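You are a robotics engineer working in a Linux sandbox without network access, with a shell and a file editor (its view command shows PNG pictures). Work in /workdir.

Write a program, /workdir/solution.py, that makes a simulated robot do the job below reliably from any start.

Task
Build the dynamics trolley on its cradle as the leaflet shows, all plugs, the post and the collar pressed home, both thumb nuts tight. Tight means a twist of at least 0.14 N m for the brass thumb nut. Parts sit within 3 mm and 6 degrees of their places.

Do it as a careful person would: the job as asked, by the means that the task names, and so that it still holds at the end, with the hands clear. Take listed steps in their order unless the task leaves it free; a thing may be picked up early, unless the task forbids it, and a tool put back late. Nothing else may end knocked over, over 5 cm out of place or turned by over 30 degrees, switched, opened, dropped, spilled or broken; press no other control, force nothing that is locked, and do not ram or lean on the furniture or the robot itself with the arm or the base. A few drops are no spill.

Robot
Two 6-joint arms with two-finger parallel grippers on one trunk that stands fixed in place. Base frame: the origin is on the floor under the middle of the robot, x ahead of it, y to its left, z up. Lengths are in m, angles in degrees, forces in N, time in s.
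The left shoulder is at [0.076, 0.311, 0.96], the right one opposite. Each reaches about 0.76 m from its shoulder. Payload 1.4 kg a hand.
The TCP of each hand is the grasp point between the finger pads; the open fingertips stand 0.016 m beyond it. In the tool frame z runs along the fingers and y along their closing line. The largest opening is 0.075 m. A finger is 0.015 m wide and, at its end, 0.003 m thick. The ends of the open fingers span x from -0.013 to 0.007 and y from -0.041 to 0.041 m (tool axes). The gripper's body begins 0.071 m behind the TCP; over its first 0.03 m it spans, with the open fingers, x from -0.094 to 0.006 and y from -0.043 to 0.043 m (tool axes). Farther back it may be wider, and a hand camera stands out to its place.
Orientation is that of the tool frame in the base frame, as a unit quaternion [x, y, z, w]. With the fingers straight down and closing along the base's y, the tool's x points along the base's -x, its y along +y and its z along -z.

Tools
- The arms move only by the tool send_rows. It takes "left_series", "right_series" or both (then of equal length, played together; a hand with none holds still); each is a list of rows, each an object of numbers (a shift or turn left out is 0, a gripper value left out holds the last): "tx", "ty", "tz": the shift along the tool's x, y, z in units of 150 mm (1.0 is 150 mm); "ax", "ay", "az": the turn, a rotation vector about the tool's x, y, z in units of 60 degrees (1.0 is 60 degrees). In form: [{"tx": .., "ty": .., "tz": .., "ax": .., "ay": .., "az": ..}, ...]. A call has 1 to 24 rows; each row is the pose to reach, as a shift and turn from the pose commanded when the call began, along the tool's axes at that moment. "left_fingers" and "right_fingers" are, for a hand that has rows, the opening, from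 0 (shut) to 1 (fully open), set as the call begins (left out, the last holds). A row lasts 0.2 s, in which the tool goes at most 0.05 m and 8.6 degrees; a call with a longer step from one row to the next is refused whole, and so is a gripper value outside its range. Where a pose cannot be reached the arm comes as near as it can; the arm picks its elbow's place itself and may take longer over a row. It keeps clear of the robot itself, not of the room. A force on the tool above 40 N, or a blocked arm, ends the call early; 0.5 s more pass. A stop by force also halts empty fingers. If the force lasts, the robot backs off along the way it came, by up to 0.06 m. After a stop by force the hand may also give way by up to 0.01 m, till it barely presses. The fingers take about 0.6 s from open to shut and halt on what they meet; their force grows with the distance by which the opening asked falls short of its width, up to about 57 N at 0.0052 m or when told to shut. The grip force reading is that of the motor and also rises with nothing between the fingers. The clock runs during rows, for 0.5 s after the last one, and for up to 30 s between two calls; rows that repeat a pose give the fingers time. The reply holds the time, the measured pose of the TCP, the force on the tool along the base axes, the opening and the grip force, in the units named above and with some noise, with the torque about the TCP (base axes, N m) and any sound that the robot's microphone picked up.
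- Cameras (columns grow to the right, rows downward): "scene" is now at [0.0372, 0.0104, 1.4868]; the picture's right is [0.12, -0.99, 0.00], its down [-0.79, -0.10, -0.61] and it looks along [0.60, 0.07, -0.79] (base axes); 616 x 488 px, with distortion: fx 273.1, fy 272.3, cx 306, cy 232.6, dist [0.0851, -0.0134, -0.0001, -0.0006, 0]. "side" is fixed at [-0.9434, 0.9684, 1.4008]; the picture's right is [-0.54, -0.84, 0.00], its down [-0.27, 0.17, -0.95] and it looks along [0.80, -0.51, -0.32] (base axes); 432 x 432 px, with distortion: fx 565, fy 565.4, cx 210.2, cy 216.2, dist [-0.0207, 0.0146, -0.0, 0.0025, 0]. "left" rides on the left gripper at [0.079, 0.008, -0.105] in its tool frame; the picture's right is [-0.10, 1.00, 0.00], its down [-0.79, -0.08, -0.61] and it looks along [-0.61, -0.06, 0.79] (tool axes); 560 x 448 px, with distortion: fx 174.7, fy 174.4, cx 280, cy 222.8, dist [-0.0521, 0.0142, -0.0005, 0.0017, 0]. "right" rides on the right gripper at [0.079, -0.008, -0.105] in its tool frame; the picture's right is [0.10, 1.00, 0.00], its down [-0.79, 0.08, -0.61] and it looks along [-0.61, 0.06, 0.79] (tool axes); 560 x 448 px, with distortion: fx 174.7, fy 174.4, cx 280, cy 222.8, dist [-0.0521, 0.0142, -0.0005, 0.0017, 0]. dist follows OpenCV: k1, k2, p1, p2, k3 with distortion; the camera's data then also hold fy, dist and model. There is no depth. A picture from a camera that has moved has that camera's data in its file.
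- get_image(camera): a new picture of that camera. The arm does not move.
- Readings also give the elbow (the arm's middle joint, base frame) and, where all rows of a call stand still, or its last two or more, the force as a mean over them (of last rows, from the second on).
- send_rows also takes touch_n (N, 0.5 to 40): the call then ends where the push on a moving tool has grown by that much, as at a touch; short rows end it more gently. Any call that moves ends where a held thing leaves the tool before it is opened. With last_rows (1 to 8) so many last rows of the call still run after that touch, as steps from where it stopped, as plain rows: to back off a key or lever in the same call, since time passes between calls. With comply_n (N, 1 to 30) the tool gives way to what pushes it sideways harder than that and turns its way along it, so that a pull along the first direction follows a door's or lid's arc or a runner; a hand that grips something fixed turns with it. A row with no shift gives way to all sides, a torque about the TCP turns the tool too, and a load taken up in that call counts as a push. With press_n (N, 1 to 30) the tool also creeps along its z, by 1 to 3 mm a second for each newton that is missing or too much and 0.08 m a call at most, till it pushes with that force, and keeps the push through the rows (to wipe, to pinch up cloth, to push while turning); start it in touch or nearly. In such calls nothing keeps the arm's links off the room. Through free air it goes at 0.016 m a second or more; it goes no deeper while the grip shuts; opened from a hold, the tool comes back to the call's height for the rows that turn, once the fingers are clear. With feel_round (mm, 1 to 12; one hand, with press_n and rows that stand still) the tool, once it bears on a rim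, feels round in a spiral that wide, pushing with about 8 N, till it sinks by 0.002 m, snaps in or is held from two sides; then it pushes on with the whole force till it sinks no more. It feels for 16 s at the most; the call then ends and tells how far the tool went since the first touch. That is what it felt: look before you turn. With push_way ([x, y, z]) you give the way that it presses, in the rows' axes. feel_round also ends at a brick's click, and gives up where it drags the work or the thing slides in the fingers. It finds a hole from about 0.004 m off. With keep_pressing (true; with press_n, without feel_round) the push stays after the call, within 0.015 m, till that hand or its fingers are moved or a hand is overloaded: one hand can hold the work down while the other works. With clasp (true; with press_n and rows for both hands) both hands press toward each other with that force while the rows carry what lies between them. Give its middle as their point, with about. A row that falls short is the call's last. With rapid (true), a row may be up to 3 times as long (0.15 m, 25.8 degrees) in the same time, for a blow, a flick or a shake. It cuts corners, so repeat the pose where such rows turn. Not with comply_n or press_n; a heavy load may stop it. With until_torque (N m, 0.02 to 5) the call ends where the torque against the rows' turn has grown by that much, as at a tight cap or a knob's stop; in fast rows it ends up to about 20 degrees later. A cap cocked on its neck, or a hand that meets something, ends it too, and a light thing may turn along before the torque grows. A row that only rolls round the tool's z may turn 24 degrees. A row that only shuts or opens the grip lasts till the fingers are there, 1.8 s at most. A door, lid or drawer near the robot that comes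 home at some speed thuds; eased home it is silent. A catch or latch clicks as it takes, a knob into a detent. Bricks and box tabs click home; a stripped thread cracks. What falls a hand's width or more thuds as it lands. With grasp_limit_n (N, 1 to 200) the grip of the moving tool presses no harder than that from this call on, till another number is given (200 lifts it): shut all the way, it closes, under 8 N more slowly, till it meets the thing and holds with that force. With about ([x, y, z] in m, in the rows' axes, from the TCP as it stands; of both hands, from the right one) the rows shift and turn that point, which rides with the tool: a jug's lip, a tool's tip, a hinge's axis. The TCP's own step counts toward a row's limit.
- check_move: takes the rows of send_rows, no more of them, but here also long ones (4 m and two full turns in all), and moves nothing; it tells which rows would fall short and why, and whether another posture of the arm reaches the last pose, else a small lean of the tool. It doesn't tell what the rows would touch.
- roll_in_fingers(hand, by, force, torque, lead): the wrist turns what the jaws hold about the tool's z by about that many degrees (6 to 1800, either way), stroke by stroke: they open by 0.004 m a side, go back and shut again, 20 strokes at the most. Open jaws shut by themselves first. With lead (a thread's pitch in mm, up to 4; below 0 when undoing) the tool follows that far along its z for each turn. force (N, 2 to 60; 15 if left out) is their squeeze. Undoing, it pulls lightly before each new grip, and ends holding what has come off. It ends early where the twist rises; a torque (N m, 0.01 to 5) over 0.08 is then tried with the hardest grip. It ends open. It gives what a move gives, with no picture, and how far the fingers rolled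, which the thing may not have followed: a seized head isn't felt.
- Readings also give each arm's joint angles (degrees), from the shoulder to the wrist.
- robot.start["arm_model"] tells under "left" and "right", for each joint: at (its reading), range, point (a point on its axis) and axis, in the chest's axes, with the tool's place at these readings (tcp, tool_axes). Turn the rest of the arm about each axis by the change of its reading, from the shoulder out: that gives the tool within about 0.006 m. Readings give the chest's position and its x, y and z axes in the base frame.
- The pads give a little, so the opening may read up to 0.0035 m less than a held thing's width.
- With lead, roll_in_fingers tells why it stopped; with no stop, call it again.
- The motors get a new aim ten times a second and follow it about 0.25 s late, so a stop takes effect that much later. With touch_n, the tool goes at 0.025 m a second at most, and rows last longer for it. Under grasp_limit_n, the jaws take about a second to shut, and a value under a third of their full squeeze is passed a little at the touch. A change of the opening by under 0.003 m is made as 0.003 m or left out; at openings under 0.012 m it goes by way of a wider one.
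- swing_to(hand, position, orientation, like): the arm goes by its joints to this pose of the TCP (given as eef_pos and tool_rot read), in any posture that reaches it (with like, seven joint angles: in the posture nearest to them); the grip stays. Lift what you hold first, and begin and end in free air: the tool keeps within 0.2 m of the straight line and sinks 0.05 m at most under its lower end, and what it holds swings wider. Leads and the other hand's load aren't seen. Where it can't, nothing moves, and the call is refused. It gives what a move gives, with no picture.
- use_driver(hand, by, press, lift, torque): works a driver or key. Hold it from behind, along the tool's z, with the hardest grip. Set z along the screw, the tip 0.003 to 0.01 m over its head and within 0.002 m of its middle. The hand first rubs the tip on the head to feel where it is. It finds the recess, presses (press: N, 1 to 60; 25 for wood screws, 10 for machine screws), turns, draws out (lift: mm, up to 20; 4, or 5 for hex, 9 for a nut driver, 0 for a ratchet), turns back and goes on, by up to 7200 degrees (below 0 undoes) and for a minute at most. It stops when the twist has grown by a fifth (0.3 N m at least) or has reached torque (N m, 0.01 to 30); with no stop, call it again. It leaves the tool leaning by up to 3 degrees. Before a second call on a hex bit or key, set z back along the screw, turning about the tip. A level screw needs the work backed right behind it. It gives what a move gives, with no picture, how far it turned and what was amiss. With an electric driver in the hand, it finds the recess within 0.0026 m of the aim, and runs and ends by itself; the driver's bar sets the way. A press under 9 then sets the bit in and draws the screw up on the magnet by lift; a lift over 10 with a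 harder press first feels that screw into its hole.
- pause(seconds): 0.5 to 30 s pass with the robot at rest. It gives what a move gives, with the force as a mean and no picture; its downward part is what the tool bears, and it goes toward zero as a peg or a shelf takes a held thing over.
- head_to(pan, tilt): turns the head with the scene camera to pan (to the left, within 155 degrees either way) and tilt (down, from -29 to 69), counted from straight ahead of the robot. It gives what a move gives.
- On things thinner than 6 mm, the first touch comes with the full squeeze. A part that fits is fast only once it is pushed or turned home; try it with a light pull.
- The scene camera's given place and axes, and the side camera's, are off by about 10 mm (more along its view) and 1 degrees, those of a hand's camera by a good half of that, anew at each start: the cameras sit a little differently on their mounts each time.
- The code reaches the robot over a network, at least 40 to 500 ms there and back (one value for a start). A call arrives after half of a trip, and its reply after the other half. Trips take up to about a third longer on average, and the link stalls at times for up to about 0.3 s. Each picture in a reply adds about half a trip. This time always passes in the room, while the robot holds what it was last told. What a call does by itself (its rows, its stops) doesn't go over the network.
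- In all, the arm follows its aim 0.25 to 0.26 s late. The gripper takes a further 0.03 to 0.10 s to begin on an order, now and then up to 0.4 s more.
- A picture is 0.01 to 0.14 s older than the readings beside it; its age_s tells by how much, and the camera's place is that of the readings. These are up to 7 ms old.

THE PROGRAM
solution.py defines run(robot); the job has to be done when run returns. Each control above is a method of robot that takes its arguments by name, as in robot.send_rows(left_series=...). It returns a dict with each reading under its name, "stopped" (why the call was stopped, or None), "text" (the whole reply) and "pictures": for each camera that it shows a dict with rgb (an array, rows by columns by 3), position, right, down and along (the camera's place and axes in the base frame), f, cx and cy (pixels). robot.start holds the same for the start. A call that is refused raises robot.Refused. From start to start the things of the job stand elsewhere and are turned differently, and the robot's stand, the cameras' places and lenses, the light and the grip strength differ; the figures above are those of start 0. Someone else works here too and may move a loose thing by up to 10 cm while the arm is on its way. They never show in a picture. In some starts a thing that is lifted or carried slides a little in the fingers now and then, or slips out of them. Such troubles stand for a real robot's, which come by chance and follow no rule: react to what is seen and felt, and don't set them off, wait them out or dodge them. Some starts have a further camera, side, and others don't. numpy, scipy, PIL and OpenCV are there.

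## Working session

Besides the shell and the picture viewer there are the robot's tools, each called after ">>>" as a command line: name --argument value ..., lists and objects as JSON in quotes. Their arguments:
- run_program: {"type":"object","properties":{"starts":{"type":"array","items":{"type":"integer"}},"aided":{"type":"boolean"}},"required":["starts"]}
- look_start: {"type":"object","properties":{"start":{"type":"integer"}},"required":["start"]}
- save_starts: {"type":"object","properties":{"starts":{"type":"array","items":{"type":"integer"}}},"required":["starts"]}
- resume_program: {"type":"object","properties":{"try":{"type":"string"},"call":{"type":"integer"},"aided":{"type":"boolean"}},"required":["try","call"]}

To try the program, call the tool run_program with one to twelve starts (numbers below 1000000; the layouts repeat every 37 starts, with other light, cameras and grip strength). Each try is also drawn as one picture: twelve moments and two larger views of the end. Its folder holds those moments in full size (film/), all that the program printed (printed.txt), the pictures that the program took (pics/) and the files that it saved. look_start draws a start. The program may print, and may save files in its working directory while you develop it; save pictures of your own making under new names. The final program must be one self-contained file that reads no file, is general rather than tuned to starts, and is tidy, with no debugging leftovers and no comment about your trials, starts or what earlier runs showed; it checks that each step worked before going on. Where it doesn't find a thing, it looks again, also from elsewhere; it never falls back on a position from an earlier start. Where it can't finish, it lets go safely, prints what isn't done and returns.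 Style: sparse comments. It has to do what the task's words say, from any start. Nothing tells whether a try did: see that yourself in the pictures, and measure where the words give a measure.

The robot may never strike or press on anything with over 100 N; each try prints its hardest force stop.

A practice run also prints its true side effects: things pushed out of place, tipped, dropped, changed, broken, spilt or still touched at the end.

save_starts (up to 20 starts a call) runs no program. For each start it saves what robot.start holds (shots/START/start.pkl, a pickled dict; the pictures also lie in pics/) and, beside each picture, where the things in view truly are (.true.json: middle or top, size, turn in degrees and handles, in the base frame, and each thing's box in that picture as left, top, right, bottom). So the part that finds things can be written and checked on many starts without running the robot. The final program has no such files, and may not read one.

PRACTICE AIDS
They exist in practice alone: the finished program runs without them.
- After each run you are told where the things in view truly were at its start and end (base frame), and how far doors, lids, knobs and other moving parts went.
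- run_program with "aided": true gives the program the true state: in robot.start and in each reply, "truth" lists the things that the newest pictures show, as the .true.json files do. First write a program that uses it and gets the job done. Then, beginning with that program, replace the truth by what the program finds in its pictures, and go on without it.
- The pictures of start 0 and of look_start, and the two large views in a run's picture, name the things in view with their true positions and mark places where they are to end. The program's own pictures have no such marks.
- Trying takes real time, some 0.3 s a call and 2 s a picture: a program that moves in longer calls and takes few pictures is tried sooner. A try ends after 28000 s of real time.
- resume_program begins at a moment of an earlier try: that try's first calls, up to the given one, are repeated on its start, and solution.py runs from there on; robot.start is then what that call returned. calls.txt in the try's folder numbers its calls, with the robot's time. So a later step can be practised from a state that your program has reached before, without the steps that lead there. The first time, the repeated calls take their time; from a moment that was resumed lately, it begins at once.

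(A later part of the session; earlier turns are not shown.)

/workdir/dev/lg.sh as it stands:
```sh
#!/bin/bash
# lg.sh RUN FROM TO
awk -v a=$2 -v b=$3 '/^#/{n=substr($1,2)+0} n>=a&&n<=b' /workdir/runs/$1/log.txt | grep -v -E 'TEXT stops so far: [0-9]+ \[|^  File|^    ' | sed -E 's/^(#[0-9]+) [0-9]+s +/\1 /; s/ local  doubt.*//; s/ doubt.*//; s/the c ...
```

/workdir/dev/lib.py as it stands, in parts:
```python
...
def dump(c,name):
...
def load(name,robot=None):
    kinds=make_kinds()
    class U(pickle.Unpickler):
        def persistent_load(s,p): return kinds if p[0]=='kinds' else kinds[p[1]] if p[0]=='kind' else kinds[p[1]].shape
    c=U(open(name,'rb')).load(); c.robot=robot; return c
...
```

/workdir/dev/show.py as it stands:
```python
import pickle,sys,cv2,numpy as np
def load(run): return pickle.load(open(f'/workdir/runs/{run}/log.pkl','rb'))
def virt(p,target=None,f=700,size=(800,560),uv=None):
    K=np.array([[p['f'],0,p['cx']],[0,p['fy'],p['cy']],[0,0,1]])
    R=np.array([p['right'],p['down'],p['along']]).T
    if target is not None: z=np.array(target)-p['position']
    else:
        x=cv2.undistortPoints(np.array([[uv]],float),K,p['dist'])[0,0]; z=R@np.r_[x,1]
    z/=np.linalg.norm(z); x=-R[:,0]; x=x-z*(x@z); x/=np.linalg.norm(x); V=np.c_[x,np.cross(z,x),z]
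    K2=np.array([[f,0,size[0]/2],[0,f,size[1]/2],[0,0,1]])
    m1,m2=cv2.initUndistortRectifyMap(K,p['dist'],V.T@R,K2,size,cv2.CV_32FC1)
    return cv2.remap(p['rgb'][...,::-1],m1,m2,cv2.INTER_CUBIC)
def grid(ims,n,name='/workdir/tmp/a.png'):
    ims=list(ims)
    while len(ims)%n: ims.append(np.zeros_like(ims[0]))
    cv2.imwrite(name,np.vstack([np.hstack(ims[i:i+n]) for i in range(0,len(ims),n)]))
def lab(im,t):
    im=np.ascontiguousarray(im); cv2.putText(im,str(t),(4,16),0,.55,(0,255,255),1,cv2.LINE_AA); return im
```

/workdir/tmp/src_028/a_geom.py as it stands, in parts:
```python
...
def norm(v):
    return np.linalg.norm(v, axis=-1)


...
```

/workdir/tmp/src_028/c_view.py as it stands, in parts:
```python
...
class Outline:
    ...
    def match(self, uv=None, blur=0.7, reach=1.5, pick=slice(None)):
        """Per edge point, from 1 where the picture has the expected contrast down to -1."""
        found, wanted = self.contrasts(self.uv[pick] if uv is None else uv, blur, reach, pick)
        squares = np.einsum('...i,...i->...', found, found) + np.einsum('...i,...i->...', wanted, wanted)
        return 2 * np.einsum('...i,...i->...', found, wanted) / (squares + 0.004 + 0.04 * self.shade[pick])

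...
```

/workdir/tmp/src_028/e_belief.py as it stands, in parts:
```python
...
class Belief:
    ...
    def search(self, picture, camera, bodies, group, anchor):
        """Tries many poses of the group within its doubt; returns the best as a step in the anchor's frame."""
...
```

```bash
cd /workdir && bash dev/lg.sh 028_start46 315 602 | grep -v 'look ' | cut -c1-130
```

```text
#315 DONE 3 keeper
#322 inspect keeper [437.0 166.0 758.0] True [441.2 174.2 747.4][90.2 -4.3 -3.7]
#322 PLAN keeper 6.0 [('l', 40, 30)] 1s
#325 TRUTH axle keeper [-10 -10 2] [0.431, 0.163, 0.749] 175.0 90
#333 closed 39.3/39.6 [-0.5 -0.2 0.3][-0.3 -0.1 -0.2]
#341 TRUTH axle keeper [-8 1 11] [0.583, 0.087, 0.827] -89.0 178
#342 locate lr 0.60 moved [-0.2 -0.9 0.8][-0.4 2.0 -0.2] T[-8.3 0.8 10.3]/178 
#345 locate lr 0.56 moved [0 -0.3 -0.2][-0.1 0.1 0.2] T[-8.3 0.2 10.6]/179 
#350 ready [1.6 -0.4 15.6]1 T[-7.5 -0.1 26.0]/179 F[0 0 -1]
#351 sunk [-1.4 0.5 5.2]1 T[-9.5 0.9 16.0]/179 F[-1 -0 2]
#352 swept 1 [-4.7 4.0 -0.2]2 T[-12.5 1.9 12.0]/178 F[-0 -1 3]
#354 gauge inf [-6.0 2.2 -2.3]2 T[-12.5 1.9 12.0]/178 F[-1 1 10]
#354 ENTER keeper False [-6.0 2.2 -2.3]2 T[-12.5 1.9 12.0]/178 F[-1 1 10] lean 58
#356 sunk [-4.8 1.8 14.1]2 T[-14.5 0.9 24.0]/177 F[1 -1 -3]
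#357 ready [1.7 -0.6 14.8]1 T[-6.5 -0.1 25.0]/179 F[-3 2 2]
#358 sunk [0.7 -0.2 6.9]0 T[-7.5 0.9 18.0]/179 F[-3 2 1]
#359 swept 1 [-2.2 4.1 1.2]1 T[-10.5 2.9 13.0]/178 F[0 -0 4]
#361 gauge inf [-3.4 3.4 -0.9]2 T[-10.5 2.9 13.0]/178 F[-1 0 10]
#361 ENTER keeper False [-3.4 3.4 -0.9]2 T[-10.5 2.9 13.0]/178 F[-1 0 10] lean 59
#363 sunk [-3.5 2.7 14.9]2 T[-12.5 1.9 24.0]/178 F[0 0 -2]
#367 ready [1.6 -1.2 16.2]1 T[-7.5 -0.1 26.0]/179 F[0 0 0]
#368 sunk [0.4 -0.9 7.2]0 T[-8.5 0.9 18.0]/179 F[-0 0 2]
#369 swept 1 [-2.4 3.5 1.4]1 T[-11.5 1.9 13.0]/178 F[1 -0 2]
#371 gauge inf [-3.8 2.8 -0.8]2 T[-11.5 2.9 13.0]/178 F[1 -1 9]
#371 ENTER keeper False [-3.8 2.8 -0.8]2 T[-11.5 2.9 13.0]/178 F[1 -1 9] lean 59
#373 sunk [-3.5 2.0 16.6]1 T[-13.5 1.9 26.0]/178 F[1 -0 -2]
#380 ready [1.7 -1.1 16.4]1 T[-9.5 -0.1 26.0]/180 F[1 0 -1]
#381 sunk [-1.5 0 5.9]0 T[-11.5 1.9 16.0]/179 F[-0 0 1]
#382 swept 1 [-4.1 4.0 1.3]1 T[-15.5 2.9 13.0]/178 F[0 -0 4]
#384 gauge inf [-5.6 2.5 -0.8]1 T[-15.5 2.9 13.0]/178 F[1 -1 9]
#384 ENTER keeper False [-5.6 2.5 -0.8]1 T[-15.5 2.9 13.0]/178 F[1 -1 9] lean 59
#386 sunk [-5.2 2.3 16.1]1 T[-17.5 1.9 25.0]/178 F[0 -0 -2]
#389 locate lr 0.56 moved [0 0.1 -0.2][-1.1 -0.4 0.4] T[-7.6 0.3 11.7]/179 
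#393 ready [1.9 -0.9 16.0]1 T[-7.3 -3.1 27.2]/179 F[-4 3 1]
#394 sunk [-0.3 0.4 7.3]0 T[-9.3 -2.1 19.2]/178 F[-2 0 1]
#395 swept 1 [-5.4 3.2 -0.5]2 T[-13.3 0.9 12.2]/177 F[-1 -1 4]
#397 gauge inf [-6.5 1.9 -2.3]2 T[-13.3 0.9 12.2]/177 F[-1 2 9]
#397 ENTER keeper False [-6.5 1.9 -2.3]2 T[-13.3 0.9 12.2]/177 F[-1 2 9] lean 57
#399 sunk [-6.0 1.3 14.5]2 T[-15.3 -0.1 25.2]/176 F[0 -1 -3]
#404 ready [1.6 -1.4 15.7]1 T[-4.3 -2.1 27.2]/179 F[-3 2 1]
#405 sunk [-1.4 0.1 5.2]0 T[-7.3 -1.1 16.2]/178 F[-3 1 2]
#406 swept 1 [-4.8 2.8 -0.3]1 T[-10.3 0.9 12.2]/177 F[-0 -2 4]
#408 gauge inf [-6.3 1.0 -2.4]1 T[-10.3 0.9 12.2]/177 F[-1 0 10]
#408 ENTER keeper False [-6.3 1.0 -2.4]1 T[-10.3 0.9 12.2]/177 F[-1 0 10] lean 58
#410 sunk [-5.5 1.0 15.5]1 T[-12.3 -0.1 25.2]/177 F[1 0 -2]
#412 ready [1.3 -1.2 14.5]1 T[-4.3 -3.1 25.2]/178 F[-1 2 -0]
#413 sunk [-1.0 0.4 4.3]0 T[-6.3 -1.1 15.2]/178 F[-4 2 2]
#415 gauge inf [-3.9 0.7 -2.0]1 T[-8.3 -1.1 12.2]/177 F[0 0 9]
#415 ENTER keeper False [-3.9 0.7 -2.0]1 T[-8.3 -1.1 12.2]/177 F[0 0 9] lean 58
#417 sunk [-3.4 -1.0 15.6]1 T[-9.3 -1.1 25.2]/177 F[1 -1 -2]
#423 settle 1.37 in 6
#423 ready [2.7 -1.2 17.6]1 T[-11.3 -0.1 28.2]/177 F[1 -0 -1]
#424 sunk [-1.3 1.4 2.3]2 T[-14.3 0.9 14.2]/176 F[-2 0 2]
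#426 gauge inf [-3.8 2.0 -2.3]2 T[-16.3 1.9 12.2]/176 F[0 -1 10]
#426 ENTER keeper False [-3.8 2.0 -2.3]2 T[-16.3 1.9 12.2]/176 F[0 -1 10] lean 57
#428 sunk [-2.8 -0.1 15.8]2 T[-17.3 -0.1 26.2]/176 F[0 -0 -3]
#431 locate lr 0.56 moved [0.1 0.2 0.1][1.1 0.1 -0.2] T[-7.6 0.5 11.2]/178 
#434 ready [1.3 -0.9 15.3]1 T[-2.1 -2.1 26.3]/180 F[-2 2 -1]
#435 sunk [-2.7 0.6 2.0]1 T[-5.1 -0.1 13.3]/178 F[-3 3 2]
#437 gauge 0.3 [-4.7 0.4 -2.6]1 T[-6.1 -0.1 11.3]/179 F[-1 0 9]
#437 ENTER keeper True [-4.7 0.4 -2.6]1 T[-6.1 -0.1 11.3]/179 F[-1 0 9] lean 59
#440 press [0 -0 -11] [-7.3 0.2 -6.4]1 T[-6.1 -0.1 11.3]/180 F[-3 1 16] [-3 1 16]
#441 press [0 -0 -15] [-10.2 0.8 -10.7]1 T[-6.1 -0.1 11.3]/180 F[-5 1 23] [-5 1 23]
#442 press [2 -1 -19] [-12.5 0.9 -16.6]2 T[-6.1 -0.1 11.3]/180 F[-3 0 24] [-3 0 24]
#445 locate l 0.00 moved [0 0 0][0 0 0] T[-2.9 -0.5 11.2]/179 
#445 TROUBLE Trouble the keeper has come out of its seat press_home395<insert238<bring34<fit99
Fitting the keeper, attempt 1: the keeper has come out of its seat.
#448 PLAN keeper 5.0 [('l', 40, 61)] 0s
#454 locate lr 0.65 moved [-0.5 -4.8 0.3][-0.7 -0.2 -0.8] T[-7.5 0.4 11.1]/179 
#457 locate lr 0.58 moved [0 -0.1 -0.2][0.4 0.2 0.1] T[-7.7 0.2 11.0]/179 
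#462 ready [1.2 -1.1 15.1]1 T[-7.0 -1.1 26.3]/179 F[1 -1 -1]
#463 sunk [-1.2 0.8 4.8]1 T[-9.0 0.9 16.3]/178 F[-1 -1 2]
#465 gauge inf [-5.2 2.1 -2.3]2 T[-12.0 1.9 12.3]/178 F[-1 1 8]
#465 ENTER keeper False [-5.2 2.1 -2.3]2 T[-12.0 1.9 12.3]/178 F[-1 1 8] lean 58
#467 sunk [-4.6 0.4 17.0]2 T[-13.0 0.9 27.3]/177 F[1 0 -2]
#470 ready [1.6 -1.1 15.2]1 T[-6.0 0.9 25.3]/180 F[0 1 -0]
#471 sunk [-1.6 0.2 4.0]1 T[-9.0 1.9 15.3]/179 F[-3 3 1]
#473 gauge inf [-4.7 0.5 -2.1]1 T[-10.0 1.9 11.3]/179 F[1 -0 8]
#473 ENTER keeper False [-4.7 0.5 -2.1]1 T[-10.0 1.9 11.3]/179 F[1 -0 8] lean 59
#475 sunk [-3.2 0.1 18.1]1 T[-11.0 0.9 28.3]/179 F[1 0 -3]
#477 ready [2.3 -1.3 17.4]1 T[-5.0 -0.1 27.3]/180 F[-1 1 -2]
#478 sunk [0.7 -1.0 9.0]1 T[-6.0 0.9 20.3]/180 F[-2 2 2]
#479 swept 1 [-3.2 3.9 0.9]1 T[-11.0 2.9 13.3]/178 F[1 -1 3]
#481 gauge inf [-4.4 2.7 -1.4]1 T[-11.0 2.9 13.3]/179 F[-0 0 10]
#481 ENTER keeper False [-4.4 2.7 -1.4]1 T[-11.0 2.9 13.3]/179 F[-0 0 10] lean 59
#483 sunk [-4.4 2.4 13.8]1 T[-12.0 1.9 23.3]/178 F[-0 1 -3]
#485 ready [1.7 -1.1 16.0]1 T[-6.0 -0.1 27.3]/180 F[-3 3 2]
#486 sunk [0 -0.6 6.3]0 T[-8.0 0.9 17.3]/179 F[-2 1 2]
#487 swept 1 [-2.4 3.4 0]1 T[-10.0 1.9 12.3]/178 F[0 -2 3]
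#489 gauge inf [-3.6 2.0 -2.2]1 T[-10.0 1.9 12.3]/179 F[-0 0 9]
#489 ENTER keeper False [-3.6 2.0 -2.2]1 T[-10.0 1.9 12.3]/179 F[-0 0 9] lean 59
#491 sunk [-3.1 1.1 16.2]1 T[-12.0 0.9 26.3]/178 F[0 0 -3]
#494 locate lr 0.58 moved [0 0.1 0.1][0.1 0.1 -0.1] T[-8.1 -0.1 11.8]/180 
#496 ready [1.8 -1.1 17.2]1 T[-9.0 -0.1 28.3]/180 F[1 -0 0]
#497 sunk [-3.0 1.2 1.1]1 T[-13.0 1.9 13.3]/178 F[-1 2 3]
#499 gauge 1.4 [-4.0 1.2 -1.7]2 T[-13.0 1.9 13.3]/178 F[-3 1 11]
#499 ENTER keeper True [-4.0 1.2 -1.7]2 T[-13.0 1.9 13.3]/178 F[-3 1 11] lean 58
#502 press [0 -0 -11] [-6.2 2.1 -5.7]3 T[-13.0 1.9 12.3]/178 F[-2 -0 16] [-2 -0 16]
#503 press [0 -0 -15] [-9.2 2.7 -9.6]3 T[-13.0 1.9 12.3]/178 F[-1 0 21] [-1 0 21]
#504 press [2 -1 -19] [-11.6 2.7 -16.0]4 T[-14.0 1.9 12.3]/178 F[-2 0 24] [-2 0 24]
#507 locate l 0.00 moved [0 0 0][0 0 0] T[-10.4 0.5 11.6]/178 
#507 HOME keeper False [-2.6 1.4 0.6]2 T[-13.0 1.9 12.2]/178 F[2 -1 0]
#510 locate l 0.24 moved [0 0 0][0 0 0] T[-10.6 0.3 10.4]/180 
#510 REVIEW keeper 0.24 [-2.5 1.4 0.6]2 T[-13.1 1.7 11.0]/180
#510 POKE keeper
#516 press [0 -0 -11] [-5.2 1.6 -0.6]2 T[-12.5 1.8 11.0]/180 [-1 1 15]
#517 press [0 -0 -15] [-5.2 1.6 -0.6]2 T[-12.5 1.8 11.0]/180 [-1 -0 21]
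#518 press [0 -0 -19] [-5.2 1.6 -0.6]2 T[-12.5 1.8 11.0]/180 [0 1 26]
#519 press [0 -0 -22] [-5.2 1.6 -0.6]2 T[-12.5 1.8 11.0]/180 [-1 1 30]
#520 press [0 -0 -25] [-5.2 1.6 -0.6]2 T[-12.5 1.8 11.0]/180 [-4 3 32]
#521 press [3 -1 -28] [-5.2 1.6 -0.6]2 T[-12.5 1.8 11.0]/180 [-7 3 36]
#526 locate l 0.63 moved [0.5 1.3 1.1][1.8 -0.6 1.3] T? 
#526 REVIEW keeper 0.63 [-6.5 2.1 0.5]3 T?
#526 TROUBLE Trouble the keeper is not home confirm470<fit101
Fitting the keeper, attempt 2: the keeper is not home.
#533 PLAN keeper 3.9 [('l', 40, 26)] 0s
#542 settle 1.12 in 4
#543 closed 39.3/39.6 [1.0 -1.3 0.7][-0.2 0 0]
#551 locate lr 0.64 moved [-0.3 -1.1 -0.1][-3.1 0.7 0] T[-8.1 0.5 11.5]/175 
#554 locate lr 0.57 moved [-0.1 0 0.1][-0.4 0.3 -0.9] T[-7.7 1.1 12.1]/177 
#555 ready [1.6 -0.3 16.3]1 T[-7.3 0.2 28.5]/177 F[-4 3 1]
#556 sunk [-1.3 1.7 4.0]0 T[-9.3 1.2 15.5]/178 F[-4 2 0]
#558 gauge 0.3 [-4.1 1.4 -2.2]1 T[-10.3 2.2 12.5]/178 F[3 -1 13]
#558 ENTER keeper True [-4.1 1.4 -2.2]1 T[-10.3 2.2 12.5]/178 F[3 -1 13] lean 26
#561 press [0 -0 -11] [-6.6 -0.4 -4.5]1 T[-10.3 2.2 11.5]/178 F[-4 1 18] [-4 1 18]
#562 press [0 -0 -15] [-9.7 -0.4 -7.4]2 T[-10.3 2.2 11.5]/179 F[-1 2 23] [-1 2 23]
#563 press [0 -0 -19] [-11.2 0.3 -11.1]2 T[-10.3 2.2 11.5]/179 F[0 0 28] [0 0 28]
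#564 press [0 -0 -22] [-13.0 0.5 -15.2]3 T[-10.3 2.2 11.5]/179 F[-0 1 30] [-0 1 30]
#565 press [0 -0 -25] [-13.5 0.9 -16.7]3 T[-10.3 2.2 11.5]/179 F[-0 1 33] [-0 1 33]
#566 press [3 -1 -28] [-13.3 0.3 -17.0]3 T[-10.3 2.2 11.5]/179 F[-7 5 37] [-7 5 37]
#569 locate l 0.61 moved [0.1 0.8 0.2][4.0 0.3 0.1] T[-7.4 0.3 11.5]/179 
#569 HOME keeper False [-2.0 0.8 2.0]4 T[-9.3 1.2 13.5]/179 F[-5 3 -0]
#572 locate l 0.69 moved [-0.2 0.6 -1.3][2.2 0.1 -0.3] T[-5.3 0.8 10.7]/180 
#572 REVIEW keeper 0.69 [-2.7 0.6 0.8]7 T[-7.8 1.4 11.5]/180
#572 POKE keeper
#578 press [0 -0 -11] [-1.9 0.8 0.1]7 T[-8.0 1.5 11.5]/180 [-1 0 15]
#579 press [0 -0 -15] [-1.9 0.8 0.1]7 T[-8.0 1.5 11.5]/180 [-1 2 22]
#580 press [0 -0 -19] [-1.9 0.8 0.1]7 T[-8.0 1.5 11.5]/180 [0 1 27]
#581 press [0 -0 -22] [-1.9 0.8 0.1]7 T[-8.0 1.5 11.5]/180 [1 0 31]
#582 press [0 -0 -25] [-1.9 0.8 0.1]7 T[-8.0 1.5 11.5]/180 [0 -0 33]
#587 locate l 0.64 moved [-0.1 -0.2 0.2][-1.4 -0.6 0.9] T[-6.9 1.3 11.3]/180 
#587 REVIEW keeper 0.64 [-1.7 0.7 0.2]6 T[-8.4 2.0 11.5]/180
#587 POKE keeper
#592 press [0 -0 -11] [-0.8 0.4 -0.5]4 T[-8.8 1.8 11.8]/180 [1 0 17]
#593 press [0 -0 -15] [-0.8 0.4 -0.5]4 T[-8.8 1.8 11.8]/180 [0 -0 22]
#594 press [0 -0 -19] [-0.8 0.4 -0.5]4 T[-8.8 1.8 11.8]/180 [-1 1 26]
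#595 press [0 -0 -22] [-0.8 0.4 -0.5]4 T[-8.8 1.8 11.8]/180 [-1 0 30]
#596 press [0 -0 -25] [-0.8 0.4 -0.5]4 T[-8.8 1.8 11.8]/180 [-2 2 33]
#601 locate l 0.68 moved [0.2 -0.3 0.3][-3.0 1.5 -1.6] T[-7.8 0.3 12.0]/180 
#601 REVIEW keeper 0.68 [-0.5 0.6 -0.2]2 T[-8.3 1.0 11.8]/180
#601 DONE 4 keeper
#601 PLAN tow eye 17.2 [('r', 17, 20), ('l', 17, 90), ('r', 17, 180), ('l', 17, 50)] 3s
```

```bash
cd /workdir && bash dev/lg.sh 028_start42 590 960 | grep -v -E 'look |sunk .* 1[5-9]\.[0-9]\]|settle' | cut -c1-120 | head -80
```

```text
#597 locate rl 0.60 moved [-0.6 -0.6 -0.3][-1.7 0.1 0] T[-2.6 5.2 1.6]/1 
#600 locate rl 0.61 moved [0.1 0.1 0.3][0.4 -0.2 -0.5] T[-2.9 4.9 1.2]/2 
#607 ready [2.9 0.3 16.0]1 T[1.3 6.4 17.5]/3 F[-1 -0 -1]
#608 sunk [1.4 0.3 7.6]0 T[-0.7 6.4 10.5]/2 F[-3 -1 1]
#616 swept 8 [0.9 2.1 7.2]1 T[-0.7 6.4 10.5]/2 F[1 -3 7]
#618 gauge 10.1 [0.7 1.1 5.4]1 T[-0.7 6.4 10.5]/2 F[0 0 10]
#618 ENTER keeper False [0.7 1.1 5.4]1 T[-0.7 6.4 10.5]/2 F[0 0 10] lean 29
#619 sunk [0.2 -0.2 13.4]1 T[-1.7 5.4 14.5]/2 F[5 -1 -1]
#625 ready [2.9 0.4 16.7]1 T[0.3 5.4 19.5]/3 F[1 -0 -1]
#626 sunk [-0.2 -0.1 7.0]1 T[-2.7 5.4 10.5]/2 F[-5 -1 2]
#633 swept 7 [-0.4 1.2 7.2]1 T[-2.7 5.4 10.5]/2 F[1 -2 7]
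#635 gauge 9.8 [-0.7 0.3 5.4]1 T[-2.7 5.4 10.5]/2 F[1 -0 10]
#635 ENTER keeper False [-0.7 0.3 5.4]1 T[-2.7 5.4 10.5]/2 F[1 -0 10] lean 29
#641 ready [1.9 0.5 15.3]2 T[0.3 5.4 17.5]/3 F[2 0 -0]
#642 sunk [-0.6 0.1 7.3]1 T[-2.7 5.4 10.5]/2 F[-2 -2 3]
#652 swept 10 [-1.0 1.6 7.0]1 T[-2.7 5.4 10.5]/2 F[-1 -1 5]
#654 gauge 9.6 [-1.0 -0.7 5.1]2 T[-2.7 5.4 10.5]/2 F[-2 -0 9]
#654 ENTER keeper False [-1.0 -0.7 5.1]2 T[-2.7 5.4 10.5]/2 F[-2 -0 9] lean 28
#661 ready [2.9 0.9 16.3]2 T[2.3 6.4 18.5]/4 F[-1 -0 -1]
#662 sunk [0.3 -0.4 7.3]1 T[0.3 6.4 10.5]/3 F[-2 -1 1]
#670 swept 8 [0 1.9 7.1]2 T[0.3 6.4 10.5]/3 F[2 -3 6]
#672 gauge 9.7 [-0.2 0.9 5.2]2 T[0.3 6.4 10.5]/3 F[1 -1 11]
#672 ENTER keeper False [-0.2 0.9 5.2]2 T[0.3 6.4 10.5]/3 F[1 -1 11] lean 28
#676 locate rl 0.59 moved [1.1 0.2 0.5][0.5 -0.5 -0.5] T[-3.4 5.5 0.8]/3 
#680 ready [2.0 0.2 14.4]1 T[-2.6 6.4 14.4]/3 F[1 0 -1]
#681 sunk [0.3 -0.3 10.2]1 T[-4.6 5.4 11.4]/2 F[0 0 1]
#692 swept 11 [-1.5 2.2 9.0]1 T[-5.6 4.4 10.4]/2 F[-3 -1 5]
#694 gauge 10.4 [-1.7 1.0 7.0]1 T[-5.6 4.4 10.4]/2 F[0 0 11]
#694 ENTER keeper False [-1.7 1.0 7.0]1 T[-5.6 4.4 10.4]/2 F[0 0 11] lean 30
#695 sunk [-1.6 0.5 13.2]1 T[-6.6 4.4 13.4]/2 F[5 1 -1]
#696 ready [2.2 0.1 15.7]1 T[0.4 5.4 17.4]/2 F[-6 -1 -0]
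#697 sunk [0.1 0.1 9.0]0 T[-1.6 5.4 10.4]/2 F[-3 1 2]
#709 swept 12 [-0.7 2.5 8.3]1 T[-1.6 4.4 10.4]/2 F[0 -2 7]
#711 gauge 10.4 [-0.4 1.9 6.6]1 T[-1.6 4.4 10.4]/2 F[2 -0 12]
#711 ENTER keeper False [-0.4 1.9 6.6]1 T[-1.6 4.4 10.4]/2 F[2 -0 12] lean 29
#712 sunk [-1.2 0.7 13.6]1 T[-2.6 3.4 13.4]/2 F[4 0 -1]
#719 ready [2.6 0.5 15.7]1 T[0.4 8.4 17.4]/2 F[-4 -2 0]
#720 sunk [1.1 0.1 8.4]0 T[-1.6 8.4 10.4]/1 F[-1 -0 3]
#727 swept 7 [0.5 1.4 8.1]1 T[-1.6 8.4 10.4]/1 F[3 -3 6]
#729 gauge 9.9 [0.9 0.5 6.4]1 T[-1.6 8.4 10.4]/2 F[3 -0 13]
#729 ENTER keeper False [0.9 0.5 6.4]1 T[-1.6 8.4 10.4]/2 F[3 -0 13] lean 29
#730 sunk [0.6 -0.4 14.5]1 T[-1.6 8.4 14.4]/2 F[5 0 -0]
#737 ready [3.5 0.5 16.5]1 T[-2.6 8.4 17.4]/2 F[-1 0 -1]
#738 sunk [1.2 0.4 8.3]0 T[-3.6 7.4 10.4]/2 F[-3 -0 1]
#750 swept 12 [0.6 2.6 7.8]0 T[-3.6 6.4 10.4]/2 F[-2 -2 6]
#752 gauge 10.4 [0.6 1.3 6.0]1 T[-3.6 6.4 10.4]/2 F[4 -0 12]
#752 ENTER keeper False [0.6 1.3 6.0]1 T[-3.6 6.4 10.4]/2 F[4 -0 12] lean 30
#753 sunk [-2.6 -0.4 13.1]1 T[-7.6 5.4 13.4]/1 F[6 -0 -1]
#756 locate rl 0.61 moved [-0.3 0.1 -0.3][0.1 -1.5 -0.4] T[-3.2 5.3 0.9]/2 
#763 ready [2.0 0.1 14.1]1 T[-0.7 0.4 14.4]/3 F[2 -0 1]
#764 sunk [0.8 0.1 9.6]1 T[-1.7 0.4 11.4]/3 F[-2 0 3]
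#778 swept 14 [0.3 2.9 9.3]0 T[-1.7 0.4 11.4]/3 F[0 -1 7]
#780 gauge 10.6 [0.6 1.7 7.4]0 T[-1.7 0.4 11.4]/3 F[4 -1 13]
#780 ENTER keeper False [0.6 1.7 7.4]0 T[-1.7 0.4 11.4]/3 F[4 -1 13] lean 32
#781 sunk [-2.4 -0.2 11.7]0 T[-5.7 -0.6 11.4]/3 F[4 0 -1]
#788 ready [3.4 -0.2 15.2]1 T[5.3 3.4 17.4]/3 F[-6 -0 1]
#789 sunk [1.2 -0.2 8.9]0 T[3.3 3.4 11.4]/2 F[-3 -1 2]
#796 swept 7 [1.0 0.9 8.3]1 T[3.3 4.4 10.4]/2 F[-0 -2 6]
#798 gauge 10.0 [1.8 -0.9 6.3]2 T[3.3 4.4 10.4]/2 F[3 0 12]
#798 ENTER keeper False [1.8 -0.9 6.3]2 T[3.3 4.4 10.4]/2 F[3 0 12] lean 30
#799 sunk [-1.1 -3.1 13.5]2 T[0.3 2.4 13.4]/2 F[6 0 -1]
#806 ready [2.1 0.5 16.1]1 T[-3.7 6.4 17.4]/3 F[-1 1 -1]
#807 sunk [-0.1 0 8.7]1 T[-5.7 6.4 11.4]/3 F[-3 0 3]
#818 swept 11 [-0.6 2.1 8.1]1 T[-5.7 4.4 11.4]/2 F[1 -3 7]
#820 gauge 9.9 [-0.5 0.8 6.6]1 T[-5.7 4.4 10.4]/2 F[2 0 12]
#820 ENTER keeper False [-0.5 0.8 6.6]1 T[-5.7 4.4 10.4]/2 F[2 0 12] lean 31
#821 sunk [-1.8 -1.0 13.4]1 T[-7.7 4.4 13.4]/2 F[4 0 -2]
#824 ready [2.1 0.1 16.0]1 T[-0.7 8.4 18.4]/3 F[-5 -0 0]
#825 sunk [-0.7 0.2 8.5]0 T[-3.7 8.4 11.4]/2 F[-3 -0 2]
#832 swept 7 [-1.0 1.3 7.8]1 T[-3.7 8.4 10.4]/1 F[-1 -3 6]
#834 gauge 9.7 [-0.9 0.3 6.0]1 T[-3.7 8.4 10.4]/2 F[4 -1 13]
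#834 ENTER keeper False [-0.9 0.3 6.0]1 T[-3.7 8.4 10.4]/2 F[4 -1 13] lean 31
#835 TROUBLE Trouble the keeper does not go in insert242<bring34<fit99
Fitting the keeper, attempt 1: the keeper does not go in.
#840 PLAN keeper 1.5 [('r', 17, 31)] 0s
#845 locate rl 0.58 moved [1.9 0.1 1.0][0.1 0.2 0] T[-3.5 4.9 1.7]/2 
#848 locate rl 0.51 moved [-0.1 0 0.1][0.3 -0.6 -0.4] T[-3.8 4.5 1.8]/2 
#853 ready [2.6 0 16.4]1 T[-0.6 7.4 18.2]/3 F[-3 0 1]
#854 sunk [0.6 -0.1 8.6]1 T[-2.6 7.4 11.2]/2 F[-4 -0 2]
#867 swept 13 [0 2.6 8.8]1 T[-2.6 7.4 11.2]/3 F[2 -1 6]
```

```bash
cd /workdir && grep -E 'ENTER keeper True|HOME keeper|DONE [34]' runs/028_start42/log.txt | cut -c1-120; bash dev/lg.sh 028_start42 570 600; bash dev/lg.sh 028_start42 867 975 | grep -E 'swept|locate' | cut -c1-100; for d in runs/028_*; do echo $d $(grep -c "snap" $d/log.txt) $(grep -E 'DONE (3|4|5|6|10|14|15) ' $d/log.txt | wc -l); done; cat tmp/sh.py
```

```text
#1018 1478s ENTER keeper True [-1.1 1.1 1.9]1 T[-2.7 4.4 6.1]/0 F[2 -1 11] lean 31
#1023 1495s HOME keeper True [-1.0 1.3 0.0]1 T[-2.7 5.4 1.1]/1 F[2 0 2]
#1025 1499s DONE 3 keeper
#1091 1613s ENTER keeper True [-3.8 -3.2 1.8]1 T[-3.4 4.1 6.1]/3 F[0 1 8] lean 40
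#1097 1627s HOME keeper True [-1.6 -3.1 0.7]1 T[-3.4 4.1 1.1]/3 F[2 -1 2]
#1099 1630s DONE 4 keeper
#570 HOME ballast True [1.5 -0.1 1.8]1 T[-3.7 5.6 2.0]/2 F[-2 -1 -2]
#573 look r cradle 0.42
#574 look l cradle 0.54
#574 locate rl 0.45 moved [-0.2 0.3 -1.4][1.4 -0.1 0.1] T[-3.9 5.2 1.3]/0 
#574 REVIEW ballast 0.45 [0.2 0.2 -0.4]1 T[-3.6 5.4 0.9]/0
#576 DONE 2 ballast
#576 PLAN keeper 2.8 [('r', 17, 30)] 3s
#579 look r board 0.71 keeper 0.72
#581 look r board 0.70 keeper 0.63
#589 closed 17.2/17.2 [0.9 -0.8 0][0.3 0.2 0]
#590 look r board 0.73 keeper 0.54
#597 locate rl 0.60 moved [-0.6 -0.6 -0.3][-1.7 0.1 0] T[-2.6 5.2 1.6]/1 
#600 locate rl 0.61 moved [0.1 0.1 0.3][0.4 -0.2 -0.5] T[-2.9 4.9 1.2]/2 
#867 swept 13 [0 2.6 8.8]1 T[-2.6 7.4 11.2]/3 F[2 -1 6]
#880 swept 7 [-2.4 0.9 8.6]0 T[-5.6 5.4 10.2]/1 F[4 -3 6]
#903 swept 15 [0.2 2.6 8.2]0 T[-2.6 6.4 10.2]/1 F[0 -2 6]
#926 swept 12 [-2.5 1.9 8.5]1 T[-5.6 6.4 11.2]/2 F[1 -1 6]
#932 locate rl 0.54 moved [1.1 0 0.2][0 -0.4 0.4] T[-3.3 5.7 0.6]/2 
#946 swept 7 [0.7 1.4 8.8]1 T[0.3 8.4 10.1]/1 F[5 -2 6]
#972 swept 15 [-0.8 2.3 8.5]1 T[-3.7 7.4 10.1]/1 F[-2 -2 4]
runs/028_start38 7 7
runs/028_start39 5 5
runs/028_start41 7 7
runs/028_start42 7 7
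runs/028_start43 4 4
runs/028_start44 7 7
runs/028_start46 3 4
runs/028_start54 7 7
runs/028_start57 7 7
runs/028_start63 7 7
runs/028_start67 7 7
runs/028_start70 4 4
import sys; sys.path.insert(0,'/workdir/dev')
from show import grid,lab
import cv2,glob
ims=[]
for a in sys.argv[2:]:
    run,ns=a.split(':'); d=glob.glob(f'/workdir/runs/{run}')[0]
    for n in ns.split(','): ims.append(cv2.imread(f'{d}/ov/{int(n):04d}.jpg'))
grid(ims,int(sys.argv[1]))
```

```bash
cd /workdir && cat > tmp/yaw.py <<'E'
"""yaw.py RUN NAME FROM TO: true pose of the moving part at each picture"""
import sys,pickle,json,glob,numpy as np
run,name,a,b=sys.argv[1:5]
st,log=pickle.load(open(f'/workdir/runs/{run}/log.pkl','rb'))
last=None
for n,nm,k,r in log:
    if int(a)<=n<=int(b) and nm=='get_image' and 'truth' in r:
        print(n,k['camera'][0],[(np.round(np.array(t['centre'])*1000).astype(int).tolist(),t['yaw'],t['tilt']) for t in r['truth'] if name in t['name'] and t['centre'][2]>.785])
E
python3 tmp/yaw.py 028_start42 keeper 595 1025 | awk 'NR%2==1' | cut -c1-100; python3 tmp/sh.py 3 028_start42:599,600,617,847,848,1018 2>&1 | tail -1; ls runs/028_start42/ov | awk -F. '$1>590 && $1<640'
```

```text
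596 r [([541, -187, 821], -92.0, 1)]
599 r [([539, -188, 804], -91.0, 2)]
618 r [([541, -186, 801], -91.0, 2)]
654 r [([539, -187, 801], -91.0, 2)]
675 r [([543, -185, 811], -91.0, 3)]
694 r [([536, -188, 801], -90.0, 2)]
729 r [([540, -184, 801], -91.0, 2)]
755 r [([541, -186, 809], -90.0, 2)]
780 r [([540, -192, 802], -90.0, 3)]
820 r [([536, -188, 801], -90.0, 2)]
844 r [([539, -186, 820], -90.0, 2)]
847 r [([540, -188, 804], -90.0, 2)]
869 r [([539, -185, 802], -90.0, 3)]
905 r [([539, -186, 801], -89.0, 1)]
931 r [([542, -188, 809], -90.0, 2)]
948 r [([542, -184, 801], -90.0, 1)]
995 r [([540, -182, 801], -90.0, 1)]
ValueError: all the input arrays must have same number of dimensions, but the array at index 0 has 3 dimension(s) and the array at index 2 has 1 dimension(s)
0596.jpg
0597.jpg
0599.jpg
0600.jpg
0618.jpg
0635.jpg
```

```bash
cd /workdir && cat > tmp/tr.py <<'E'
"""tr.py RUN NAME FROM TO: true pose of the moving part at each call"""
import sys,pickle,json,glob,numpy as np
run,name,a,b=sys.argv[1:5]
st,log=pickle.load(open(f'/workdir/runs/{run}/log.pkl','rb'))
for n,nm,k,r in log:
    if int(a)<=n<=int(b) and 'truth' in r:
        h='left' if 'left_series' in k else 'right'
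        ts=[t for t in r['truth'] if name in t['name'] and t['centre'][2]>.785]
        print(n,nm[:4],[(np.round(np.array(t['centre'])*1000,1).tolist(),t['yaw'],t['tilt']) for t in ts], np.round(np.array(r.get(h+'_eef_pos',[0]))*1000,1),r.get(h+'_ft_force'))
print(ts)
E
python3 tmp/tr.py 028_start42 keeper 624 654 | cut -c1-300;  python3 tmp/tr.py 028_start42 keeper 1005 1020 | cut -c1-130
```

```text
624 send [([542.0, -187.0, 810.0], -91.0, 3)] [ 540.5 -192.1  830.4] [2.4, 0.5, -0.2]
625 send [([542.0, -187.0, 810.0], -91.0, 3)] [ 540.5 -192.2  830.3] [0.8, -0.3, -0.8]
626 send [([539.0, -187.0, 801.0], -91.0, 2)] [ 537.9 -192.7  820.5] [-5.1, -0.9, 1.9]
627 send [([539.0, -187.0, 801.0], -91.0, 2)] [ 538.1 -195.6  820.3] [-2.8, 0.1, 3.0]
628 send [([539.0, -187.0, 801.0], -91.0, 2)] [ 537.5 -192.5  820.4] [-0.5, -1.0, 4.1]
629 send [([539.0, -187.0, 801.0], -91.0, 2)] [ 537.4 -192.3  820.3] [-2.8, -1.0, 4.0]
630 send [([539.0, -187.0, 801.0], -91.0, 2)] [ 537.5 -192.   820.4] [-0.4, -1.2, 4.4]
631 send [([539.0, -187.0, 801.0], -91.0, 2)] [ 537.7 -191.8  820.7] [0.4, -1.6, 5.3]
632 send [([539.0, -187.0, 801.0], -91.0, 2)] [ 537.7 -191.7  820.7] [0.1, -2.7, 3.7]
633 send [([539.0, -187.0, 801.0], -91.0, 2)] [ 537.7 -191.4  820.8] [1.4, -1.9, 6.7]
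634 send [([539.0, -187.0, 801.0], -91.0, 2)] [ 536.8 -193.   818.8] [1.0, -0.5, 10.5]
635 get_ [([539.0, -187.0, 801.0], -91.0, 2)] [0] None
636 send [([540.0, -188.0, 809.0], -91.0, 3)] [ 539.3 -192.9  830.9] [4.1, -0.7, -1.4]
637 send [([540.0, -188.0, 808.0], -91.0, 3)] [ 539.  -192.6  828.5] [1.6, -0.8, -0.6]
638 send [([540.0, -187.0, 808.0], -91.0, 3)] [ 539.1 -192.5  828.7] [-0.7, -0.2, -1.2]
639 send [([542.0, -187.0, 808.0], -91.0, 3)] [ 541.2 -192.9  829. ] [-2.4, -0.4, -0.5]
640 send [([542.0, -187.0, 808.0], -91.0, 3)] [ 541.3 -192.5  829.2] [3.0, 0.7, -0.1]
641 send [([542.0, -187.0, 808.0], -91.0, 3)] [ 540.3 -192.2  829. ] [1.5, 0.1, -0.1]
642 send [([539.0, -187.0, 801.0], -91.0, 2)] [ 538.2 -192.6  820.9] [-2.2, -1.6, 3.1]
643 send [([539.0, -187.0, 801.0], -91.0, 2)] [ 538.6 -195.1  820.5] [0.9, 0.4, 4.1]
644 send [([539.0, -187.0, 801.0], -91.0, 2)] [ 538.5 -195.3  820.4] [-0.4, -0.2, 4.4]
645 send [([539.0, -187.0, 801.0], -91.0, 2)] [ 537.7 -192.4  820.4] [0.9, 0.3, 4.4]
646 send [([539.0, -187.0, 801.0], -91.0, 2)] [ 537.7 -192.   820.4] [1.4, -1.5, 5.2]
647 send [([539.0, -187.0, 801.0], -91.0, 2)] [ 537.6 -191.9  820.4] [-1.5, -0.6, 4.5]
648 send [([539.0, -187.0, 801.0], -91.0, 2)] [ 537.8 -191.4  820.5] [1.6, -2.0, 6.1]
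649 send [([539.0, -187.0, 801.0], -91.0, 2)] [ 537.8 -191.3  820.5] [0.1, -2.1, 5.8]
650 send [([539.0, -187.0, 801.0], -91.0, 2)] [ 537.7 -191.1  820.5] [-0.5, -2.6, 5.9]
651 send [([539.0, -187.0, 801.0], -91.0, 2)] [ 537.7 -191.   820.6] [-1.8, -2.2, 5.1]
652 send [([539.0, -187.0, 801.0], -91.0, 2)] [ 537.8 -190.9  820.7] [-1.2, -0.7, 4.8]
653 send [([539.0, -187.0, 801.0], -91.0, 2)] [ 537.5 -194.1  818.3] [-2.4, -0.5, 9.2]
654 get_ [([539.0, -187.0, 801.0], -91.0, 2)] [0] None
[{'name': 'axle keeper', 'centre': [0.539, -0.187, 0.801], 'size': [0.04, 0.018, 0.024], 'yaw': -91.0, 'tilt': 2, 'foot_top_z': [0.789, 0.814]}]
1005 send [([540.0, -186.0, 801.0], -90.0, 1)] [ 540.2 -195.5  819.6] [2.2, 1.8, 4.2]
1006 send [([540.0, -186.0, 801.0], -90.0, 1)] [ 540.2 -196.1  819.8] [1.9, 1.3, 3.8]
1007 send [([539.0, -188.0, 800.0], -90.0, 1)] [ 538.9 -198.5  818.2] [0.5, 1.1, 2.5]
1008 send [([539.0, -188.0, 799.0], -90.0, 1)] [ 538.1 -195.1  817.3] [-2.5, -1.0, 4.0]
1009 send [([539.0, -188.0, 799.0], -90.0, 1)] [ 538.1 -194.6  817.4] [-0.5, -0.7, 3.4]
1010 send [([539.0, -188.0, 799.0], -90.0, 1)] [ 538.  -194.3  817.4] [-2.4, -0.6, 2.9]
1011 send [([539.0, -188.0, 799.0], -90.0, 1)] [ 538.2 -193.9  817.4] [0.2, -1.3, 3.1]
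1012 send [([539.0, -188.0, 799.0], -90.0, 1)] [ 538.2 -193.6  817.2] [-0.6, -1.3, 4.0]
1013 send [([539.0, -188.0, 798.0], -90.0, 0)] [ 537.8 -193.3  817. ] [-2.6, -1.8, 3.8]
1014 send [([539.0, -188.0, 798.0], -90.0, 0)] [ 537.8 -193.   817. ] [-2.6, -2.7, 4.7]
1015 send [([539.0, -188.0, 798.0], -90.0, 0)] [ 537.9 -192.6  817. ] [0.1, -1.8, 3.7]
1016 send [([539.0, -188.0, 798.0], -90.0, 0)] [ 538.  -192.5  817. ] [-0.5, -2.1, 3.2]
1017 send [([539.0, -188.0, 797.0], -90.0, 0)] [ 538.  -194.9  813.2] [2.5, -1.4, 10.6]
1018 get_ [([539.0, -188.0, 797.0], -90.0, 0)] [0] None
1019 send [([539.0, -188.0, 796.0], -90.0, 0)] [ 578.5  216.1 1137.9] [4.0, -0.7, 2.0]
1020 send [([539.0, -187.0, 796.0], -90.0, 0)] [287.9 450.8 981.6] [3.6, 2.0, 1.7]
[{'name': 'axle keeper', 'centre': [0.539, -0.187, 0.796], 'size': [0.04, 0.018, 0.024], 'yaw': -90.0, 'tilt': 0, 'foot_top_z': [0
```

```bash
cd /workdir && cat > tmp/sw.py <<'E'
"""sw.py RUN: per sweep, true and read ranges, and offsets to the final place"""
import sys,re,glob,pickle,numpy as np,collections
NAMES={'wheel set':'wheel set','ballast block':'ballast','trolley deck':'deck','brass mass':'brass mass','red mass':'red mass','timing card':'card','axle keeper':'keeper','brass thumb nut':'nut','mass post':'post','grip collar':'collar','card clip':'clip','red buffer':'buffer'}
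out=[]
for d in sorted(glob.glob(f'/workdir/runs/{sys.argv[1]}_*')):
    try: st,log=pickle.load(open(d+'/log.pkl','rb'))
    except Exception: continue
    L={n:(nm,k,{a:b for a,b in r.items() if a!='pictures'}) for n,nm,k,r in log}; del log
    pend=[]; n0=None
    for l in open(d+'/log.txt'):
        m=re.match(r'#(\d+)',l)
        if not m: continue
        n=int(m[1])
        if ' ready ' in l: n0=n+1; n1=n0
        if ' swept ' in l: n1=n
        m=re.search(r'ENTER (.*?) (True|False) .*lean (\d+)',l)
        if m: pend.append((m[1],m[2]=='True',n0,n1,n,int(m[3])))
        if ' DONE ' in l or 'STROKES' in l:
            for name,ok,a,b,e,lean in pend:
                h='left' if 'left_series' in L[a][1] else 'right'
                def T(i,near):
                    ts=[t for t in L[i][2].get('truth',[]) if NAMES.get(t['name'])==name]
                    return min((np.array(t['centre'])*1000 for t in ts),key=lambda c:np.linalg.norm(c-near)) if ts else np.full(3,np.nan)
                P=np.array([L[i][2][h+'_eef_pos'] for i in range(a,b+1)])*1000
                Tr=np.array([T(i,P[0]) for i in range(a,b+1)])
                last=T(pend[-1][4],P[0])
                o=P[0,:2]-(60,300 if h=='left' else -300); o/=np.linalg.norm(o); A=np.array([o,(-o[1],o[0])])
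                out.append(dict(run=d.split('start')[1],name=name,ok=ok,n=a,lean=lean,read=(P[:,:2]-P[0,:2])@A.T,true=(Tr[:,:2]-last[:2])@A.T,z=Tr[:,2]-last[2],rz=P[:,2]-P[0,2]))
            pend=[]
pickle.dump(out,open('/workdir/tmp/sw.pkl','wb'))
E
python3 tmp/sw.py 028 && cat > tmp/sw2.py <<'E'
import pickle,sys,numpy as np,collections
S=pickle.load(open('/workdir/tmp/sw.pkl','rb')); G=collections.defaultdict(list)
for s in S:
    if not s['ok'] and len(s['read'])>3 and np.isfinite(s['true']).all(): G[s['run'],s['name']].append(s)
for k,v in G.items():
    if k[1] in('ballast','card'): continue
    print(k,len(v),'lean',v[0]['lean'],'read',np.round(np.mean([[s['read'][:,1].min(),s['read'][:,1].max()] for s in v],0),1),'true',np.round(np.mean([[(s['true'][:,1]-s['true'][0,1]).min(),(s['true'][:,1]-s['true'][0,1]).max()] for s in v],0),1),' '.join(f"({s['true'][:,0].mean():.0f},{s['true'][:,1].min():.0f}..{s['true'][:,1].max():.0f})" for s in v[:9]))
E
python3 tmp/sw2.py
```

```text
('38', 'clip') 1 lean 20 read [-1.8  3.2] true [-0.7  0. ] (-0,-1..0)
('41', 'keeper') 5 lean 30 read [-2.4  2.3] true [0.  1.1] (-2,-0..2) (1,2..3) (-1,-2..-1) (0,-2..-1) (-4,-0..-0)
('41', 'buffer') 14 lean 4 read [-3.1  1.2] true [-1.4  0.1] (0,-3..-2) (-2,-2..-2) (-2,-3..-2) (1,-3..-1) (1,-5..-3) (-1,-7..-4) (-4,-3..-1) (0,0..2) (-4,-10..-7)
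('41', 'nut') 4 lean 9 read [-1.1  2.7] true [-0.6  0.3] (1,1..2) (1,2..3) (0,2..3) (1,2..2)
('42', 'keeper') 21 lean 29 read [-2.8  2.2] true [-0.5  0.1] (2,2..2) (0,1..1) (0,1..1) (3,1..1) (-3,1..2) (1,-1..1) (2,4..4) (-0,2..3) (0,-4..-4)
('42', 'buffer') 3 lean 2 read [-2.   2.9] true [0.  0.7] (1,1..1) (2,-1..1) (2,2..2)
('42', 'nut') 5 lean 20 read [-2.7  2.6] true [-0.5  0.6] (3,-1..0) (1,2..2) (3,-1..-1) (2,0..3) (4,-0..1)
('42', 'post') 3 lean 20 read [-2.5  2.4] true [-1.1  0. ] (1,-2..-1) (2,-2..-2) (2,-2..0)
('42', 'brass mass') 4 lean 9 read [-2.4  3.1] true [-0.9  0.6] (3,0..1) (3,-1..1) (-4,-3..-2) (3,-1..0)
('42', 'clip') 4 lean 28 read [-2.9  2.6] true [-0.9  0.7] (4,-1..0) (3,-3..-2) (-3,-1..-0) (-4,-1..1)
('42', 'collar') 14 lean 10 read [-2.8  2.9] true [-0.8  0.7] (-1,1..2) (-2,2..2) (3,-0..1) (-2,-1..-0) (-2,-1..1) (-2,-1..2) (9,-3..2) (-1,-1..-0) (-2,-0..1)
('44', 'keeper') 16 lean 4 read [-2.6  2.8] true [-0.5  1.1] (1,3..7) (1,5..5) (-2,4..4) (3,3..5) (-1,1..1) (1,-1..2) (3,2..4) (-4,-4..0) (-1,3..4)
('44', 'buffer') 1 lean 1 read [-1.9  1.8] true [-0.8  0. ] (2,1..2)
('44', 'nut') 5 lean 30 read [-2.5  2.6] true [-1.   0.3] (1,0..2) (3,1..3) (1,2..2) (1,0..2) (3,2..2)
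('44', 'red mass') 2 lean 20 read [-3.3  1. ] true [-3.6  0. ] (3,-6..0) (4,-2..-1)
('44', 'collar') 33 lean 8 read [-2.2  2.6] true [-0.6  0.4] (-1,1..2) (1,-1..1) (-2,1..2) (1,1..2) (-1,1..1) (3,3..3) (-3,1..3) (-2,1..2) (1,0..0)
('54', 'nut') 3 lean 40 read [-1.9  2.4] true [-0.2  0. ] (2,1..1) (-1,-2..-2) (2,1..2)
('54', 'post') 12 lean 40 read [-2.4  2.1] true [-0.2  0.3] (-4,1..1) (-4,-2..-2) (-7,1..1) (-4,-2..-1) (-4,-0..0) (-3,-2..-2) (-5,-2..-1) (-7,1..1) (-4,1..2)
('54', 'collar') 3 lean 50 read [-2.2  2.6] true [-0.7  0.3] (2,1..2) (1,0..1) (4,2..3)
('57', 'keeper') 9 lean 41 read [-1.6  2.3] true [-0.5  0.4] (-3,2..3) (-0,2..4) (-2,2..4) (3,1..1) (1,1..1) (3,-1..1) (2,1..3) (-1,2..2) (-3,-1..-1)
('57', 'nut') 2 lean 27 read [-3.2  1.6] true [-0.4  0. ] (3,1..1) (1,2..2)
('57', 'brass mass') 12 lean 29 read [-2.2  3. ] true [-0.7  0. ] (-0,0..1) (4,7..7) (-1,7..8) (-1,3..3) (-3,1..2) (-5,4..4) (1,2..2) (-1,3..4) (-3,5..7)
('57', 'clip') 6 lean 60 read [-3.1  2.1] true [-0.4  0. ] (-2,2..3) (1,-2..-2) (-3,-1..-0) (3,2..2) (-0,3..3) (1,4..4)
('57', 'collar') 7 lean 38 read [-2.9  2. ] true [-0.8  0.4] (-1,-0..1) (1,-3..-1) (-0,-4..-2) (4,-2..-0) (1,1..2) (0,1..2) (3,-2..-1)
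('63', 'keeper') 3 lean 5 read [-2.3  2.4] true [-0.7  0. ] (2,-1..-1) (0,-1..0) (3,-1..1)
('63', 'buffer') 5 lean 1 read [-2.1  3. ] true [-0.2  1. ] (-2,-1..-0) (-1,0..1) (1,-0..0) (-5,-1..-0) (-4,-4..-1)
('63', 'nut') 2 lean 8 read [-3.2  2. ] true [0.  0.7] (8,-2..-2) (2,-1..0)
('63', 'red mass') 1 lean 11 read [-2.   3.2] true [-0.6  0. ] (-5,-2..-1)
('67', 'wheel set') 1 lean 45 read [-1.   3.5] true [0. 0.] (3,1..1)
('67', 'keeper') 8 lean 55 read [-2.7  2. ] true [-0.2  0.1] (2,0..1) (2,1..1) (5,-2..-2) (3,-2..-2) (-0,-1..-1) (-3,-0..1) (2,0..0) (-2,-3..-1)
('67', 'deck') 1 lean 39 read [-1.4  3. ] true [0.  1.9] (-1,0..2)
('67', 'brass mass') 1 lean 40 read [-2.2  3.2] true [-0.9  0. ] (3,-1..0)
('67', 'red mass') 1 lean 50 read [-1.   3.1] true [-0.6  0. ] (2,0..1)
('67', 'collar') 4 lean 60 read [-2.9  2. ] true [-0.5  0.6] (1,-1..1) (2,0..2) (1,-1..-1) (-1,-2..-1)
```

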